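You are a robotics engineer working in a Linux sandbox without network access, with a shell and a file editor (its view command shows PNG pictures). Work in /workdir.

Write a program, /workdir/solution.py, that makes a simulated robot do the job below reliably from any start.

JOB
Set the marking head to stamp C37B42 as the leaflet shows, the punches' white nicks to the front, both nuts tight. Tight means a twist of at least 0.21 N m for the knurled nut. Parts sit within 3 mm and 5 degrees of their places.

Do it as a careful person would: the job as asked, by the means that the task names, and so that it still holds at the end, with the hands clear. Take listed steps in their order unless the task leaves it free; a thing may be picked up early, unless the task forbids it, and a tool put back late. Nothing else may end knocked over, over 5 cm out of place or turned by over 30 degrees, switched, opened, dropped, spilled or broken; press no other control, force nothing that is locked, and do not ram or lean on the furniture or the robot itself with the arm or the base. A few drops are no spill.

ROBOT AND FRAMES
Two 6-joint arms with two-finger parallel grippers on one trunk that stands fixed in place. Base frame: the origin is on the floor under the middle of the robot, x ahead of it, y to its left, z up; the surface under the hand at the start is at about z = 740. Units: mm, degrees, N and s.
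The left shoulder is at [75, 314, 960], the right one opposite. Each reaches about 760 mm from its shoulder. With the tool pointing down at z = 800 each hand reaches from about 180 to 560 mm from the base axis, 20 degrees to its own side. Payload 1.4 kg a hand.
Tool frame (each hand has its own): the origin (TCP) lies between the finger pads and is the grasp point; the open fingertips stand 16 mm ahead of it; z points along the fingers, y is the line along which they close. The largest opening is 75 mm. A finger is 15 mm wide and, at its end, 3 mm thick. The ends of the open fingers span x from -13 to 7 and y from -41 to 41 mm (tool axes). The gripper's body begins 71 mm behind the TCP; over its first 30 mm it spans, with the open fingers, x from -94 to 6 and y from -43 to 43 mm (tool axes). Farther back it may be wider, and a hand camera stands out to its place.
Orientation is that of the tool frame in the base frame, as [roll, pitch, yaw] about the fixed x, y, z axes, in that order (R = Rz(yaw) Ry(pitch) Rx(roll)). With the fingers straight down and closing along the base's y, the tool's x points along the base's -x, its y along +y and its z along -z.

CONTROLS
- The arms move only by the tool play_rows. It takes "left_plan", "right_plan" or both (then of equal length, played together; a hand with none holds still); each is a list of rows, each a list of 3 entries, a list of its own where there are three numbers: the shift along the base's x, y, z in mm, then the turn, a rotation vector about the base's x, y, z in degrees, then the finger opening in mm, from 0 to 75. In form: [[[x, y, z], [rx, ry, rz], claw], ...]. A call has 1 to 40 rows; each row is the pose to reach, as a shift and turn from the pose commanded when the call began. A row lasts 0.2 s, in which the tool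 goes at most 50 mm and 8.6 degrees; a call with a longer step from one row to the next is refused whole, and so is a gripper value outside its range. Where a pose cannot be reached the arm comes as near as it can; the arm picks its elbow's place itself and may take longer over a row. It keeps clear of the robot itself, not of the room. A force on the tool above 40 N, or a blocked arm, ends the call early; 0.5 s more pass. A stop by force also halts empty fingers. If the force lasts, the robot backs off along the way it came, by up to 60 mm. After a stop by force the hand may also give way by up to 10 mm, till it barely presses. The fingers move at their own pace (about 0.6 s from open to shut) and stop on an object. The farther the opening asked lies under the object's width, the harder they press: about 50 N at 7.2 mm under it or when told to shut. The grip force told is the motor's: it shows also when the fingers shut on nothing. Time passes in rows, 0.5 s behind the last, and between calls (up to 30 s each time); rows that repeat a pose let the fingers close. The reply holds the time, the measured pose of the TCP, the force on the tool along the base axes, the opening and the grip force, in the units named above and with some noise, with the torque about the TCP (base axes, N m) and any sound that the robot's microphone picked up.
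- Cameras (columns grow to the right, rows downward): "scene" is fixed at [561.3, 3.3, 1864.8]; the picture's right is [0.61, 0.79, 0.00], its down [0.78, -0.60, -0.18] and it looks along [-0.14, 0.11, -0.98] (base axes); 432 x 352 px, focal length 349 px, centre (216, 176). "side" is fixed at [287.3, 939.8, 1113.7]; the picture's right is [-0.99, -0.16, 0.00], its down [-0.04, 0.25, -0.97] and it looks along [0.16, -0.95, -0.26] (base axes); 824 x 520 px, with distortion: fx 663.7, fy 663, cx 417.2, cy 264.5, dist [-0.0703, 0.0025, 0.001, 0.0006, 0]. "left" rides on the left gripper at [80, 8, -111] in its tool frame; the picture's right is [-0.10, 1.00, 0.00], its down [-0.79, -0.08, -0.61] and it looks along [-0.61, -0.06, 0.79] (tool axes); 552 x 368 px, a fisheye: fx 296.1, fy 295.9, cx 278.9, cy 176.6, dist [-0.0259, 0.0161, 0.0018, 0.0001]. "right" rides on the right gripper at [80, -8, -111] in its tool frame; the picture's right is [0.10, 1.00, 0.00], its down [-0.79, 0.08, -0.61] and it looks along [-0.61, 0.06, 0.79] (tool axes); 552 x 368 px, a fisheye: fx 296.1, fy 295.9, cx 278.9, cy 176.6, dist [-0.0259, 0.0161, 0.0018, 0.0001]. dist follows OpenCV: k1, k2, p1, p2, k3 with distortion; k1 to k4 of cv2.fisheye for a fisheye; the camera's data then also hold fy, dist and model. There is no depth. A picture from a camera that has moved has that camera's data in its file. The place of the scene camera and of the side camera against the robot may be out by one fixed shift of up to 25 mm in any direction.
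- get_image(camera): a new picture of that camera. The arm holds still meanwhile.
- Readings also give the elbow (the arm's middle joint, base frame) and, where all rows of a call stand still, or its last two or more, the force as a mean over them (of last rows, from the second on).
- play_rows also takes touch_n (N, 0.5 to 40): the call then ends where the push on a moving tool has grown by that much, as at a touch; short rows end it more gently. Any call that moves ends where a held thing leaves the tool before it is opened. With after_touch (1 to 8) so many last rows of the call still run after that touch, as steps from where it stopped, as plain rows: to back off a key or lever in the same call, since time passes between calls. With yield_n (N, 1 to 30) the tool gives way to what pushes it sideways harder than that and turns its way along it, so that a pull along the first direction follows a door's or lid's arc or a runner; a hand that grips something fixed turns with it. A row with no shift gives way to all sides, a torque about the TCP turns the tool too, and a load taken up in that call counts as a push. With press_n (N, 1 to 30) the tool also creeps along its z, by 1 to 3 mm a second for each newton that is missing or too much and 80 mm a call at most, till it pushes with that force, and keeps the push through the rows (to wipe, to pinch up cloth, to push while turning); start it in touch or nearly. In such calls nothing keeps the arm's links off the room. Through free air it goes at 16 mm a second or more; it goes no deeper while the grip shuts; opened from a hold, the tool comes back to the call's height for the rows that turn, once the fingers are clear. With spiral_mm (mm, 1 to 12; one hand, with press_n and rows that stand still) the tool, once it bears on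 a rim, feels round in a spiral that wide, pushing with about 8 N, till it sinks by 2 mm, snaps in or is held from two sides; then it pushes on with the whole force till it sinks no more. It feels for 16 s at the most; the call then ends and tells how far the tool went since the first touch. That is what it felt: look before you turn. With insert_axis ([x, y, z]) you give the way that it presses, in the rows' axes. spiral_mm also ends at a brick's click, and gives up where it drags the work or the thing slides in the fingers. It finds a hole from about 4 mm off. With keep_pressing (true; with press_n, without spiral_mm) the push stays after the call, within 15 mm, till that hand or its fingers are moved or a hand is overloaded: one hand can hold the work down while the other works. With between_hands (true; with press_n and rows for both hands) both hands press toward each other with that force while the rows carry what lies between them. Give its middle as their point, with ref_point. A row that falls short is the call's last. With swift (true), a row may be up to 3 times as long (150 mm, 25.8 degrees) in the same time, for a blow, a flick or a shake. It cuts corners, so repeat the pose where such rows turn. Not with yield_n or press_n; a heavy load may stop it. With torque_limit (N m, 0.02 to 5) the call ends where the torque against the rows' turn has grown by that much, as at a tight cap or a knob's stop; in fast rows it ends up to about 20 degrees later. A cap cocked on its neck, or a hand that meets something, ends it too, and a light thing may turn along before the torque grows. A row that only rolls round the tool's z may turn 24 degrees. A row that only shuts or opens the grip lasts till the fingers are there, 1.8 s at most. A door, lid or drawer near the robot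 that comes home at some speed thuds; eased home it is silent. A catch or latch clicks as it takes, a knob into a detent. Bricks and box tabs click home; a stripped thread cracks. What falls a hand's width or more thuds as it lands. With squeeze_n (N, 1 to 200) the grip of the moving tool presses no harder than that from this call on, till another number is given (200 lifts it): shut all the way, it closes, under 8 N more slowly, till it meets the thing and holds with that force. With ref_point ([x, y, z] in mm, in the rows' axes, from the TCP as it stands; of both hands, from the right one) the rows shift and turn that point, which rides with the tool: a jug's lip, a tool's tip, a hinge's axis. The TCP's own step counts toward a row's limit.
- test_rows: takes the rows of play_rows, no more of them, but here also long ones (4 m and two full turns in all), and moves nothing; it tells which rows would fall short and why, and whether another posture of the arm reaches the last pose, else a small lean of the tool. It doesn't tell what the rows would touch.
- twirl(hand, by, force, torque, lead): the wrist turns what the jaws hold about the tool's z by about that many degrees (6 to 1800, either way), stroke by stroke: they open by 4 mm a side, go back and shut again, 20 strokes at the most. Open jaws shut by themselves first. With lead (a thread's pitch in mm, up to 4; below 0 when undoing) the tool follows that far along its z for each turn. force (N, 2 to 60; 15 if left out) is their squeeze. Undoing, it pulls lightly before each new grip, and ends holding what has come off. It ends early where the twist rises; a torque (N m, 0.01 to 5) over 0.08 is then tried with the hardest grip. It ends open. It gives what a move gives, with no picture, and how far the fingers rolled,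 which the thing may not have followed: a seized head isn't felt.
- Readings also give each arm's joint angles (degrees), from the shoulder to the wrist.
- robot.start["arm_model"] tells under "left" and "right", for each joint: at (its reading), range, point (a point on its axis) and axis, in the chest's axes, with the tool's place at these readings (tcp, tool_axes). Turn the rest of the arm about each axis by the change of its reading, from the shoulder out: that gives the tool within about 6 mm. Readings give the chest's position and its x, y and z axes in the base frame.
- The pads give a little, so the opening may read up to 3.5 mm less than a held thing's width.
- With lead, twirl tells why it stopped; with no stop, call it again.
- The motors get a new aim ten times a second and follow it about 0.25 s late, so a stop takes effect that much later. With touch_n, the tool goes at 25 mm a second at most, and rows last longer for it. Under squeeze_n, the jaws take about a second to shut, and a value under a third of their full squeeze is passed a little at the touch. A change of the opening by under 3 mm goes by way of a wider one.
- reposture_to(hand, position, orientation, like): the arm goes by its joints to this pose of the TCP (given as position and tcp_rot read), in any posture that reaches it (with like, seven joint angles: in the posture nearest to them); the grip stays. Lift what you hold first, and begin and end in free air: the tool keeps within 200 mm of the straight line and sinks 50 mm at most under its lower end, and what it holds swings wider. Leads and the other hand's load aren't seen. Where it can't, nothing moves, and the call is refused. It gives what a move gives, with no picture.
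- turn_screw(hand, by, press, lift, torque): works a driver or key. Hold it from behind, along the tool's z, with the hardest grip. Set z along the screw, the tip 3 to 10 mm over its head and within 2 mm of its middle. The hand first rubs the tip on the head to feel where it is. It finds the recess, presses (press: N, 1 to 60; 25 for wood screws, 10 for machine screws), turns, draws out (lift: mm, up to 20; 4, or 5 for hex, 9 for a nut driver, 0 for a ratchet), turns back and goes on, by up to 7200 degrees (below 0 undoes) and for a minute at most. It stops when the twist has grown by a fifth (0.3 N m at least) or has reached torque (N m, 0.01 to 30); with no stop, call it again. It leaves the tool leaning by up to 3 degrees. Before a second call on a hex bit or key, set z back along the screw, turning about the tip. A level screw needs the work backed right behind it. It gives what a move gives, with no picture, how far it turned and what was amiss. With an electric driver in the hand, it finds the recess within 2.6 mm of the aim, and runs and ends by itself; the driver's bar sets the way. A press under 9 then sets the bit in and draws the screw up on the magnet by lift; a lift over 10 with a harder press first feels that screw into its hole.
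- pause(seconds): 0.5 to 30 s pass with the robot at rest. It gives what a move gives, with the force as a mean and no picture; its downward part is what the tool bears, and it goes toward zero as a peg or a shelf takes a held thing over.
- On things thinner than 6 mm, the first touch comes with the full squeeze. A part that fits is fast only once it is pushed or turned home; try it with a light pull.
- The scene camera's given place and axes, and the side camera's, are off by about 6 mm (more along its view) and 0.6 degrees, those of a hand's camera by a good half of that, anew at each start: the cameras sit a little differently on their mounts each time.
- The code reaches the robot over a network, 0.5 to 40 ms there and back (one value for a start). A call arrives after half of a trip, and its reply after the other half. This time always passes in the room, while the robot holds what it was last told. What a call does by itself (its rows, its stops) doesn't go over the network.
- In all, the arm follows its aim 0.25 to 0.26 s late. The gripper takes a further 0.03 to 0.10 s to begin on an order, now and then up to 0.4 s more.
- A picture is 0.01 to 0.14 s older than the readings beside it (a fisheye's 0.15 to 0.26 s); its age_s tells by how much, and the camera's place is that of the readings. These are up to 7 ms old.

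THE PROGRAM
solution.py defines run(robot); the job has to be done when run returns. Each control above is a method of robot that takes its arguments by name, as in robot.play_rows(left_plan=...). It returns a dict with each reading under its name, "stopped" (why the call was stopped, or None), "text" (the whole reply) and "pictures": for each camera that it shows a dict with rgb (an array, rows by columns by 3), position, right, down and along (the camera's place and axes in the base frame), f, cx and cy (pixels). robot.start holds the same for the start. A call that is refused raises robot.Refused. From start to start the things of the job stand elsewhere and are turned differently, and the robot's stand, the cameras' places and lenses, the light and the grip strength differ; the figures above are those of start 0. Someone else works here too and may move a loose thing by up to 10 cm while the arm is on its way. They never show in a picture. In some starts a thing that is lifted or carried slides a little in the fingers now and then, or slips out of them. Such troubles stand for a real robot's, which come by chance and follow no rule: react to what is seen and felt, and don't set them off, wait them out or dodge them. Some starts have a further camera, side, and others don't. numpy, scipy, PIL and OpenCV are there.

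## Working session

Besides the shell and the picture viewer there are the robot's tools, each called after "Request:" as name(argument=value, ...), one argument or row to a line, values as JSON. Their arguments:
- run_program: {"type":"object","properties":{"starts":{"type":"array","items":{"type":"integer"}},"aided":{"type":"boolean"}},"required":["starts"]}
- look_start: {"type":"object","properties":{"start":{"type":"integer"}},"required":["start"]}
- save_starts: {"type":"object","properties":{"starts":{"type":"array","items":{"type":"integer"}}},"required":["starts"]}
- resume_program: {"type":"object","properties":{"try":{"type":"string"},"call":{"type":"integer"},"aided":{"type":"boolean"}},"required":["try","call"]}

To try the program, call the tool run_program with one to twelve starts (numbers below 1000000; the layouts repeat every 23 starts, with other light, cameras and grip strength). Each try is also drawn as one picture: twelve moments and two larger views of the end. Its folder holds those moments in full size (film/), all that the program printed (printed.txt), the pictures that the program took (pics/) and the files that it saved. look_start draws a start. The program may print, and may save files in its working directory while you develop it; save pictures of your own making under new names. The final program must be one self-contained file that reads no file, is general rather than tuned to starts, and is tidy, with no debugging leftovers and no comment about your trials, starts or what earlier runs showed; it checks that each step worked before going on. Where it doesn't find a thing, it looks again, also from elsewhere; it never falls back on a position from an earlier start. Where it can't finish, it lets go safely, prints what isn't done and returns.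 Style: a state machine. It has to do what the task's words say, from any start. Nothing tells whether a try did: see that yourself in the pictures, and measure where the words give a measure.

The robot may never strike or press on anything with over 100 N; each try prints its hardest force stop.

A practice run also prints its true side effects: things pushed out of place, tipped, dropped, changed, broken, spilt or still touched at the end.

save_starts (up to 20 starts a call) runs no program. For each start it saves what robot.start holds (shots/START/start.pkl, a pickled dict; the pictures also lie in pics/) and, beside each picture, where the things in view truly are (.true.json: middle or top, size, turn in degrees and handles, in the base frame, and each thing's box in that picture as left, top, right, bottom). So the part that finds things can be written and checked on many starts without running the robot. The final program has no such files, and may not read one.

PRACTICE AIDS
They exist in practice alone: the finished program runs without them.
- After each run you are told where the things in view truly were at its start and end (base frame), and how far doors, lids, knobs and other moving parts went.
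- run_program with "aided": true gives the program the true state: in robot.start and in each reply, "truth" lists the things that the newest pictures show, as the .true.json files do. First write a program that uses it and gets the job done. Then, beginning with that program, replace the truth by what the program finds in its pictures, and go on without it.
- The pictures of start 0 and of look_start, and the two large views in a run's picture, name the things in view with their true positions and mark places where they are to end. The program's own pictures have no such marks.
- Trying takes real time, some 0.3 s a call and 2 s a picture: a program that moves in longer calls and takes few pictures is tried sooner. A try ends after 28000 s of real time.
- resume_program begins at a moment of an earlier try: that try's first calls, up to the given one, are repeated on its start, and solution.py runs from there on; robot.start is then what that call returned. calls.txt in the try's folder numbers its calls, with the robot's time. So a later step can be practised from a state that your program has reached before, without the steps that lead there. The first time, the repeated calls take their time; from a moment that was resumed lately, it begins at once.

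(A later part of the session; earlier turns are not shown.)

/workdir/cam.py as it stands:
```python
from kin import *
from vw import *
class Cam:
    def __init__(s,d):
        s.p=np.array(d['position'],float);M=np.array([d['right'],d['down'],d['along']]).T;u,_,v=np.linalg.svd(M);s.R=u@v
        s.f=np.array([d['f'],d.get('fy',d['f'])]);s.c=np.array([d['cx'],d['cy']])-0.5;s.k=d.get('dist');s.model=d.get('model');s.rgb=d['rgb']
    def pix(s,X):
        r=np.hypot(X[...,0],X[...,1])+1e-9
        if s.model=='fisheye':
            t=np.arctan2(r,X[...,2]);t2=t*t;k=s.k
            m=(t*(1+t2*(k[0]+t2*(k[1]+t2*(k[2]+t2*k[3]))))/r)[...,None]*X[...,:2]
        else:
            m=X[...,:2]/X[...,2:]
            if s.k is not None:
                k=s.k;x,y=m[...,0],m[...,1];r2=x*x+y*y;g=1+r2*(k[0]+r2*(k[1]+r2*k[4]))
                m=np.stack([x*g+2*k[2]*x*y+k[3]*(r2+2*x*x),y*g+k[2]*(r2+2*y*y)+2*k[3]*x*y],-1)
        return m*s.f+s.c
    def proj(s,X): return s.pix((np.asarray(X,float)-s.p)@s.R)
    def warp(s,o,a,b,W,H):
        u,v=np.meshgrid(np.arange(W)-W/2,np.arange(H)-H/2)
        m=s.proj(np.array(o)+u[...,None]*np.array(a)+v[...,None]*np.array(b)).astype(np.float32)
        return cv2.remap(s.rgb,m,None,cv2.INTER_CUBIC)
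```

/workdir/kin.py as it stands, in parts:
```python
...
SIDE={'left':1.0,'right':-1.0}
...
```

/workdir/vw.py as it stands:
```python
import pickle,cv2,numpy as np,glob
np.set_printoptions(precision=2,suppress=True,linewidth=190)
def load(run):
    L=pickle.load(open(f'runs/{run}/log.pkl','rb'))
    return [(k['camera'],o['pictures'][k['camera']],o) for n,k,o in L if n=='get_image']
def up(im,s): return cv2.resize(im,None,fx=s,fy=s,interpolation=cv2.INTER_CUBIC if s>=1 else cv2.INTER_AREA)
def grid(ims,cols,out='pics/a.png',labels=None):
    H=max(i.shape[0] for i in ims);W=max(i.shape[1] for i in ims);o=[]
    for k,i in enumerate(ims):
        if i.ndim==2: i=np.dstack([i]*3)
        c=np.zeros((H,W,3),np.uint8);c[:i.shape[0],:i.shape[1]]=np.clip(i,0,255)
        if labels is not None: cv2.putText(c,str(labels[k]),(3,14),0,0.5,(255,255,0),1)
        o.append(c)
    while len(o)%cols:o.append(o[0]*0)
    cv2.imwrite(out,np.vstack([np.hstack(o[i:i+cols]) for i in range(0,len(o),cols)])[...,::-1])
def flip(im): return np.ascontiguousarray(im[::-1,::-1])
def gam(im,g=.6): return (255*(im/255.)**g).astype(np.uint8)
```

View /workdir/pics/a.png

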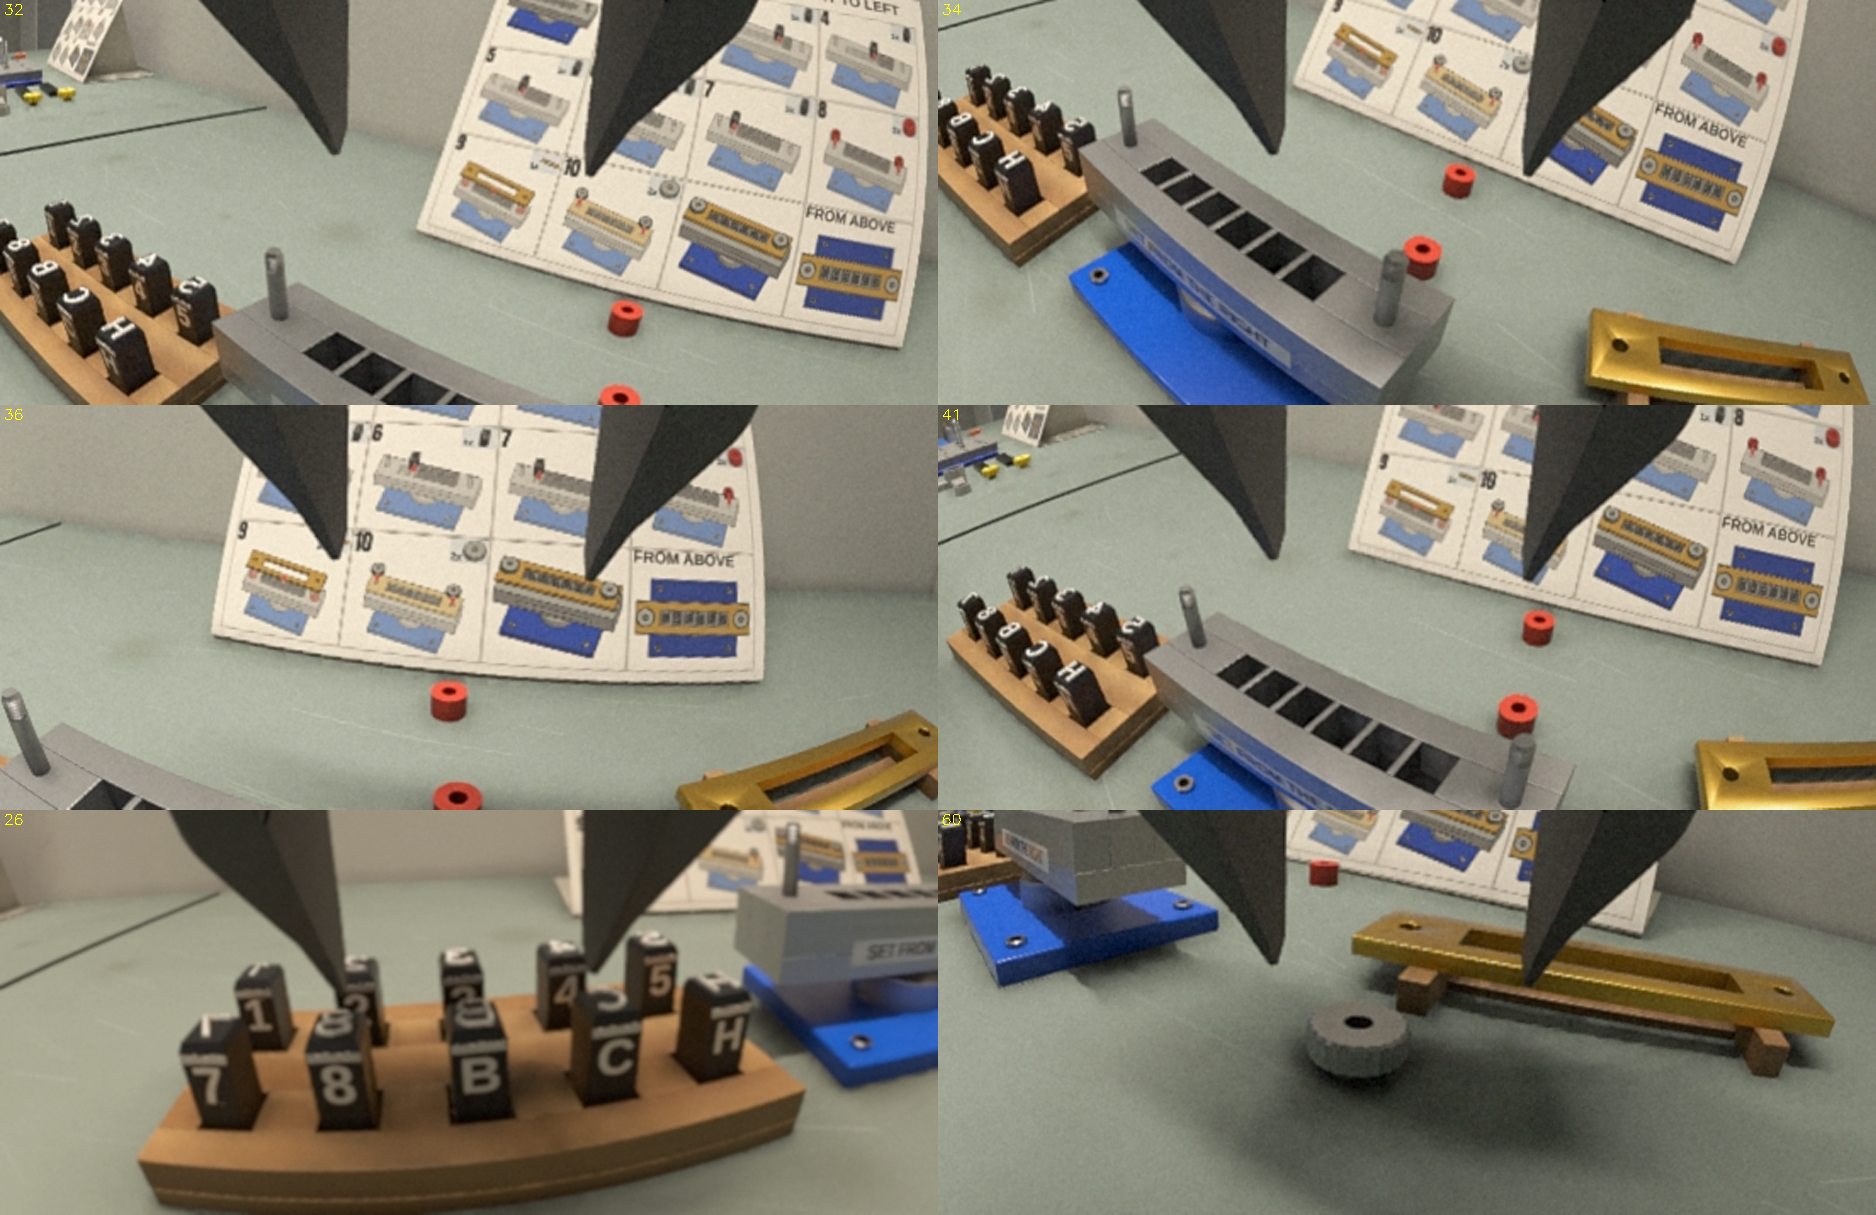

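```bash
cd /workdir; cat > ba0.py <<'E'
from cam import *
from scipy.optimize import least_squares
P=load('007_start0');st=pickle.load(open('shots/0/start.pkl','rb'))
G=dict(x=510,y=100,yaw=-85,L=98,W=24,Z=800,Zb=770,PL=59,PW=11,S=80,ST=835,BL=70,BW=55,BZ=750,SX=58,SY=43,H=80,lx=750,ly=0,lyaw=-90,lw=210,ld=150,lz=950)
def H(g,*p): return rz(g['yaw'])@[float(eval(str(v),{},g)) for v in p]+[g['x'],g['y'],0]
def B(g,*p): return rz(-78.3)@np.array(p)+[457.6,323.9,0]
def S(g,*p): return rz(-75)@[float(eval(str(v),{},g)) for v in p]+[610.7,-154.7,0]
def Lf(g,*p): return rz(g['lyaw'])@[float(eval(str(v),{},g)) for v in p]+[g['lx'],g['ly'],0]
def Wd(g,*p): return np.array(p,float)
m=lambda ox,oy:(lambda u,v:(551-((u-ox+.5)/1.7-.5),367-((v-oy+.5)/1.7-.5+130)))
V=[(Cam(P[34][1]),m(938,0),[(H,'-L','W','Z',1158,119),(H,'-L','-W','Z',1081,147),(H,'L','-W','Z',1381,388),(H,'L','W','Z',1453,297),(H,'-PL','PW','Z',1167,157),(H,'-PL','-PW','Z',1140,172),(H,'PL','-PW','Z',1312,299),(H,'PL','PW','Z',1344,272),(H,'-S',0,'ST',1124,90),(H,'S',0,'ST',1393,256),(H,'-S',0,'Z',1131,143),(H,'S',0,'Z',1385,319),(H,'-BL','-BW','BZ',1069,273),(H,'-SX','-SY','BZ+1',1099,275),(Wd,689,67,756,1459,173),(Wd,600,47.4,756,1422,248),(S,'-H',0,762,1620,345),(S,'H',0,762,1845,378),(S,-98,24,762,1592,310),(B,105,-55,760,1008,243),(B,80,-26,792,1012,161)]),
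(Cam(P[41][1]),m(938,405),[(H,'-L','W','Z',1220,613),(H,'-L','-W','Z',1146,646),(H,'L','W','Z',1574,768),(H,'-PL','PW','Z',1245,655),(H,'-PL','-PW','Z',1215,672),(H,'PL','-PW','Z',1430,794),(H,'PL','PW','Z',1456,761),(H,'-S',0,'ST',1187,589),(H,'S',0,'ST',1523,742),(H,'-S',0,'Z',1198,643),(H,'-BL','-BW','BZ',1152,782),(H,'-SX','-SY','BZ+1',1183,783),(Wd,689,67,756,1538,621),(Wd,600,47.4,756,1517,708),(S,'-H',0,762,1731,775),(S,-98,24,762,1697,741),(B,105,-55,760,1085,758),(B,105,-55,740,1094,779),(B,-105,-55,760,947,640),(B,80,-26,792,1074,676)]),
(Cam(st['pictures']['side']),lambda u,v:((u+.5)/3-.5,(v+.5)/3-.5+130),[(H,'-L','W','Z',934,610),(H,'-L','-W','Z',1057,617),(H,'L','-W','Z',1152,480),(H,'-L','W','Zb',941,683),(H,'-L','-W','Zb',1058,688),(H,'-S',0,'ST',1003,528),(H,'S',0,'ST',1094,424),(H,'-S',0,'Z',1004,598),(H,'S',0,'Z',1095,484),(H,'-BL','BW','BZ',885,703),(H,'-BL','-BW','BZ',1148,718),(H,'BL','-BW','BZ',1210,599),(H,'-BL','BW',740,886,722),(B,-105,55,760,832,1036),(B,-105,-55,760,1187,1027),(B,-105,55,740,836,1086),(B,-105,-55,740,1186,1079),(B,105,-55,760,1176,742),(B,105,55,760,908,743),(Wd,689,67,756,718,592),(Wd,600,47.4,756,899,589),(Wd,492,-273,755,1221,428),(Lf,'-lw','ld','lz',32,145),(Lf,'lw','ld','lz',529,47),(Lf,'lw',0,742,796,477),(Lf,'-lw',0,742,445,775)]),
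(Cam(P[36][1]),m(0,405),[(H,'-S',0,'ST',11,694),(H,'-S',0,'Z',38,770),(H,'-L','W','Z',62,723),(Wd,689,67,756,449,692),(Wd,600,47.4,756,458,797),(S,-98,24,762,678,788),(S,98,24,762,918,712),(Lf,'-lw',0,742,212,634),(Lf,'lw',0,742,763,680)])]
C0=[(c.p.copy(),c.R.copy()) for c,_,_ in V]
def res(x):
    g=dict(zip(G,x));r=[]
    for i,(c,f,pts) in enumerate(V):
        d=x[len(G)+6*i:][:6];c.p=C0[i][0]+d[:3];c.R=Rot.from_rotvec(d[3:],degrees=True).as_matrix()@C0[i][1]
        for F,a,b,cc,u,v in pts: r+=list(c.proj(F(g,a,b,cc))-f(u,v))
    return np.array(r)
s=least_squares(res,list(G.values())+[0]*6*len(V),loss='soft_l1')
print({k:round(float(v),1) for k,v in zip(G,s.x)});print(s.x[len(G):].reshape(-1,6),np.std(s.fun))
c=V[0][0];g=dict(zip(G,s.x));R=rz(g['yaw'])
ims=[V[i][0].warp([g['x'],g['y'],g['Z']],R[:,0]/5,-R[:,1]/5,1100,300) for i in (0,1)]
grid(ims,1)
E
python ba0.py
```

```text
{'x': 504.8, 'y': 99.5, 'yaw': -90.3, 'L': 98.1, 'W': 25.4, 'Z': 805.9, 'Zb': 773.2, 'PL': 57.4, 'PW': 9.4, 'S': 82.8, 'ST': 838.2, 'BL': 74.4, 'BW': 58.8, 'BZ': 751.9, 'SX': 61.2, 'SY': 46.0, 'H': 81.3, 'lx': 732.3, 'ly': 53.6, 'lyaw': -88.3, 'lw': 210.6, 'ld': 150.9, 'lz': 1004.7}
[[ 1.1  -7.19 -1.28 -2.58  1.25  0.47]
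 [ 1.22 -8.57 -2.22 -2.71  1.19  0.6 ]
 [-8.52 10.09 -4.1   0.21  0.37 -0.23]
 [ 1.15 -6.28 -3.82 -3.    2.23  0.68]] 0.8930274552998652
```

View /workdir/pics/a.png

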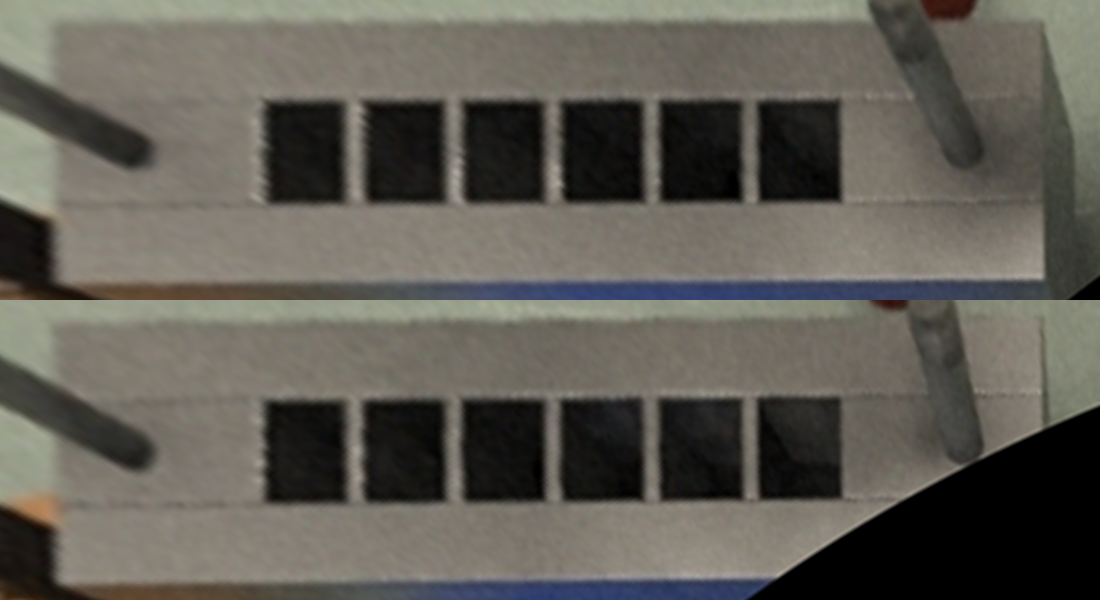

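```bash
cd /workdir; python -c "
from cam import *
P=load('007_start0')
ids=[67,63,65,66]
ims=[]
for i in ids:
    im=gam(up(P[i][1]['rgb'][90:330,80:480],2.3),.55)
    ims.append(im);print(P[i][2]['right_finger_gap'])
grid(ims,2,labels=ids)
c=Cam(P[67][1]);o=P[67][2];R=Rot.from_euler('xyz',o['right_tcp_rot'],degrees=True).as_matrix();print((c.p-o['right_position'])@R,R.T@c.R)
for h in SIDE:
  A=[]
  for i in range(40):
    o=pickle.load(open(f'shots/{i}/start.pkl','rb'));c=Cam(o['pictures'][h]);R=Rot.from_euler('xyz',o[h+'_tcp_rot'],degrees=True).as_matrix()
    A.append(np.r_[(c.p-o[h+'_position'])@R,Rot.from_matrix(R.T@c.R).as_rotvec(degrees=True),c.f,c.c,c.k*100])
  print(np.mean(A,0),np.std(A,0))
"
```

```text
74.9
50.2
15.8
0.0
[  80.66   -8.97 -111.64] [[ 0.1  -0.79 -0.61]
 [ 1.    0.08  0.06]
 [ 0.   -0.61  0.79]]
[  80.31    7.9  -110.5   -28.46  -31.36   91.76  296.1   295.9   278.4   176.1    -2.59    1.61    0.18    0.01] [0.81 0.71 0.36 0.05 0.06 0.05 0.   0.   0.   0.   0.   0.   0.   0.  ]
[  80.28   -7.85 -111.53  -30.57  -27.72   81.1   296.1   295.9   278.4   176.1    -2.59    1.61    0.18    0.01] [0.89 0.92 0.35 0.05 0.06 0.05 0.   0.   0.   0.   0.   0.   0.   0.  ]
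```

View /workdir/pics/a.png

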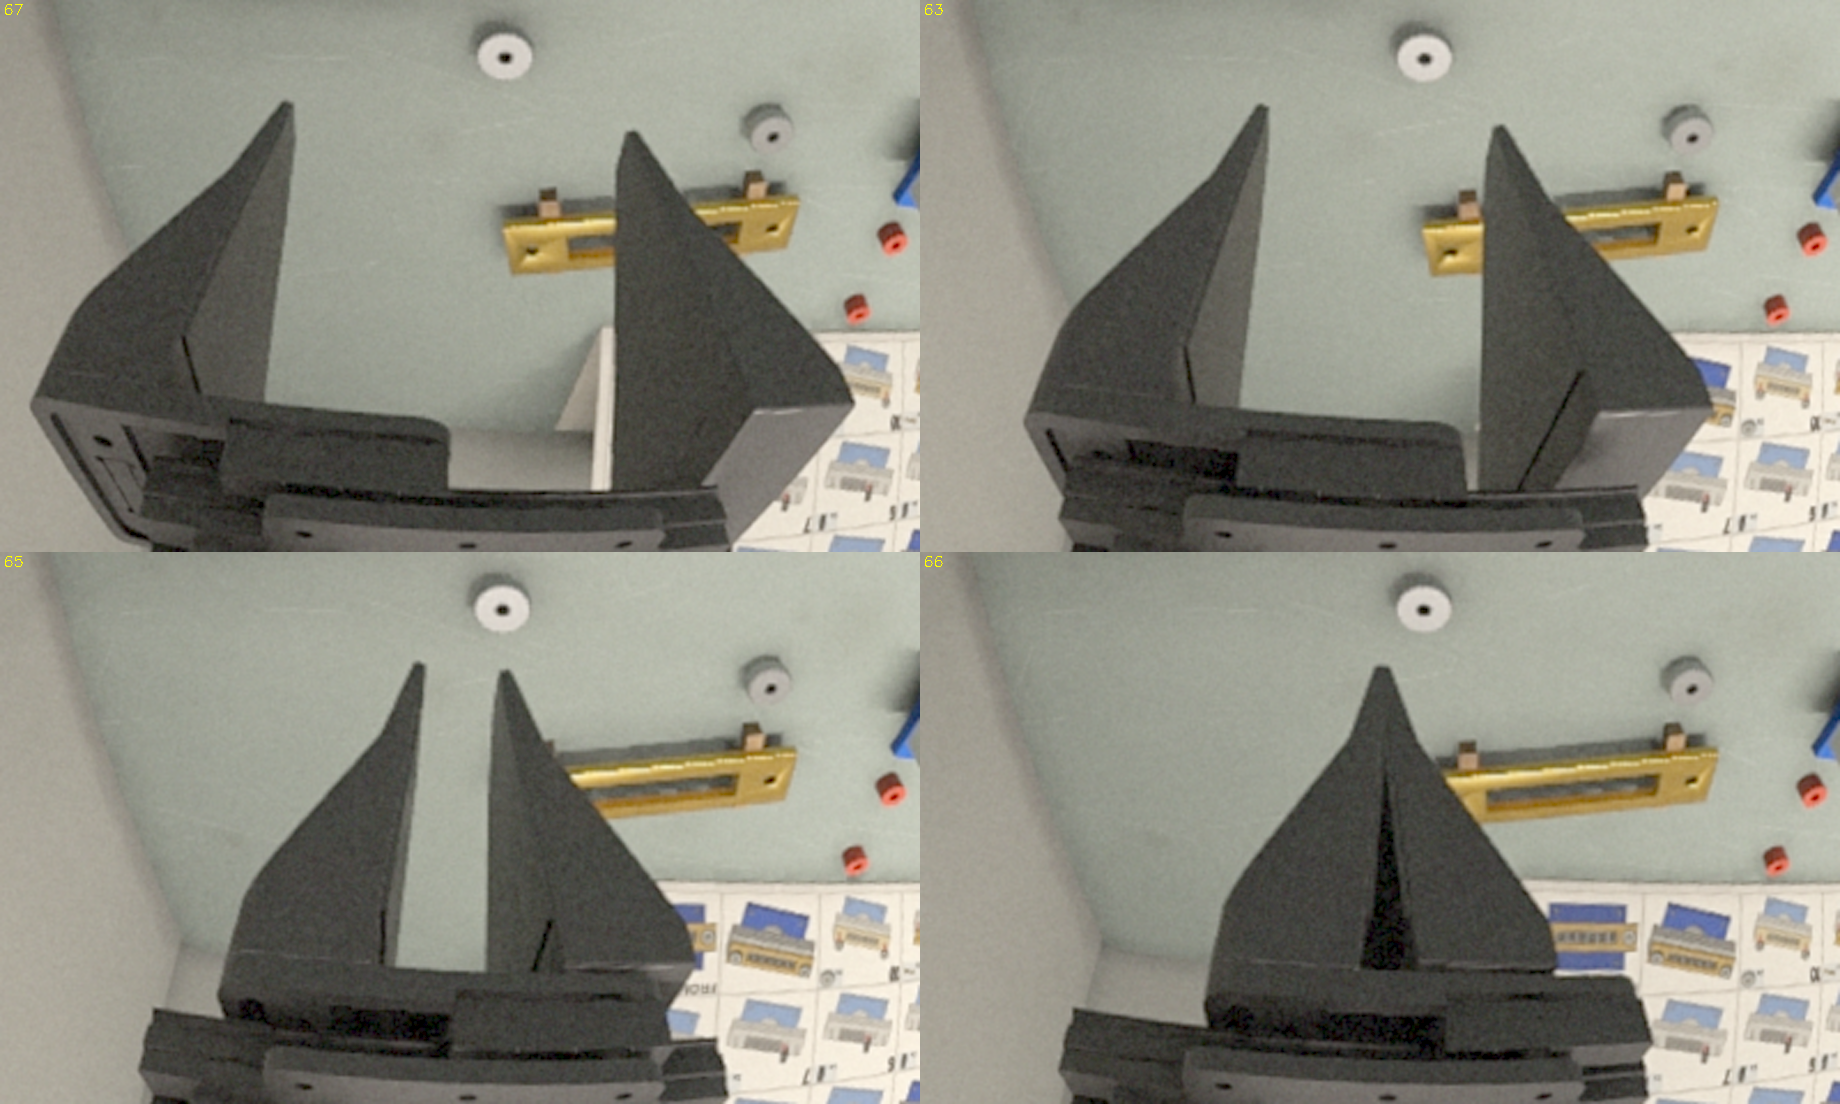

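```bash
cd /workdir; cat > t.py <<'E'
from cam import *
from scipy.optimize import least_squares
P=load('007_start0')
c=Cam(P[67][1]);c.p=np.array([80,-8,-111.]);c.R=Rot.from_rotvec([-30.57,-27.72,81.1],degrees=True).as_matrix()
gaps=[74.9,50.2,15.8,0]
D={'tipA':(-1,[(287,102),(342,105),(419,111),(459,115)]),'k1A':(-1,[(228,173),(293,176),(383,183),(430,187)]),'k2A':(-1,[(80,303),(148,313),(248,330),(308,344)]),'bA':(-1,[(31,402),(104,416),(218,442),(283,453)]),'plateA':(-1,[(445,422),(540,426)]),
'tipB':(1,[(632,131),(579,126),(505,119),(467,115)]),'k2B':(1,[(838,365),(775,362),(680,372),(625,378)]),'bB':(1,[(854,403),(791,406),(694,410),(638,415)]),'inB':(1,[(616,172),(565,170),(493,168)]),'slotA':(-1,[(184,338),(266,345),(383,360)]),'bBin':(1,[(754,410),(680,411),(565,414),(502,415)])}
for k,(s,U) in D.items():
    U=(np.array(U)+.5)/2.3-.5+[80,90]
    r=least_squares(lambda x:np.concatenate([c.proj(x+[0,s*g/2,0])-u for g,u in zip(gaps,U)]),np.zeros(3)+1)
    print(k,r.x,np.std(r.fun).round(2))
ims=[]
for h in SIDE:
    S=np.array([pickle.load(open(f'shots/{i}/start.pkl','rb'))['pictures'][h]['rgb'] for i in range(40)])
    ims.append(gam(up(S.mean(0).astype(np.uint8)[90:330,80:480],2.3),.6))
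im=P[69][1]['rgb'];ims.append(gam(up(im[80:245,300:530],4)[:552],.5))
im=P[73][1]['rgb'];ims.append(gam(up(im[100:238,330:530],4),.5))
grid(ims,2)
E
python t.py
```

```text
tipA [ 5.22 -0.57 15.88] 0.42
k1A [  6.05  -5.93 -12.21] 0.48
k2A [  3.57 -22.77 -47.22] 1.87
bA [  3.97 -23.05 -66.91] 1.41
plateA [  6.52  35.11 -62.42] 0.02
tipB [ 4.42  1.79 17.13] 0.29
k2B [  6.71  23.5  -52.7 ] 1.85
bB [  5.76  24.55 -59.4 ] 0.78
inB [-8.8   1.2  18.26] 0.84
slotA [  3.92  -3.09 -50.47] 0.56
bBin [  5.51   5.59 -59.63] 0.89
```

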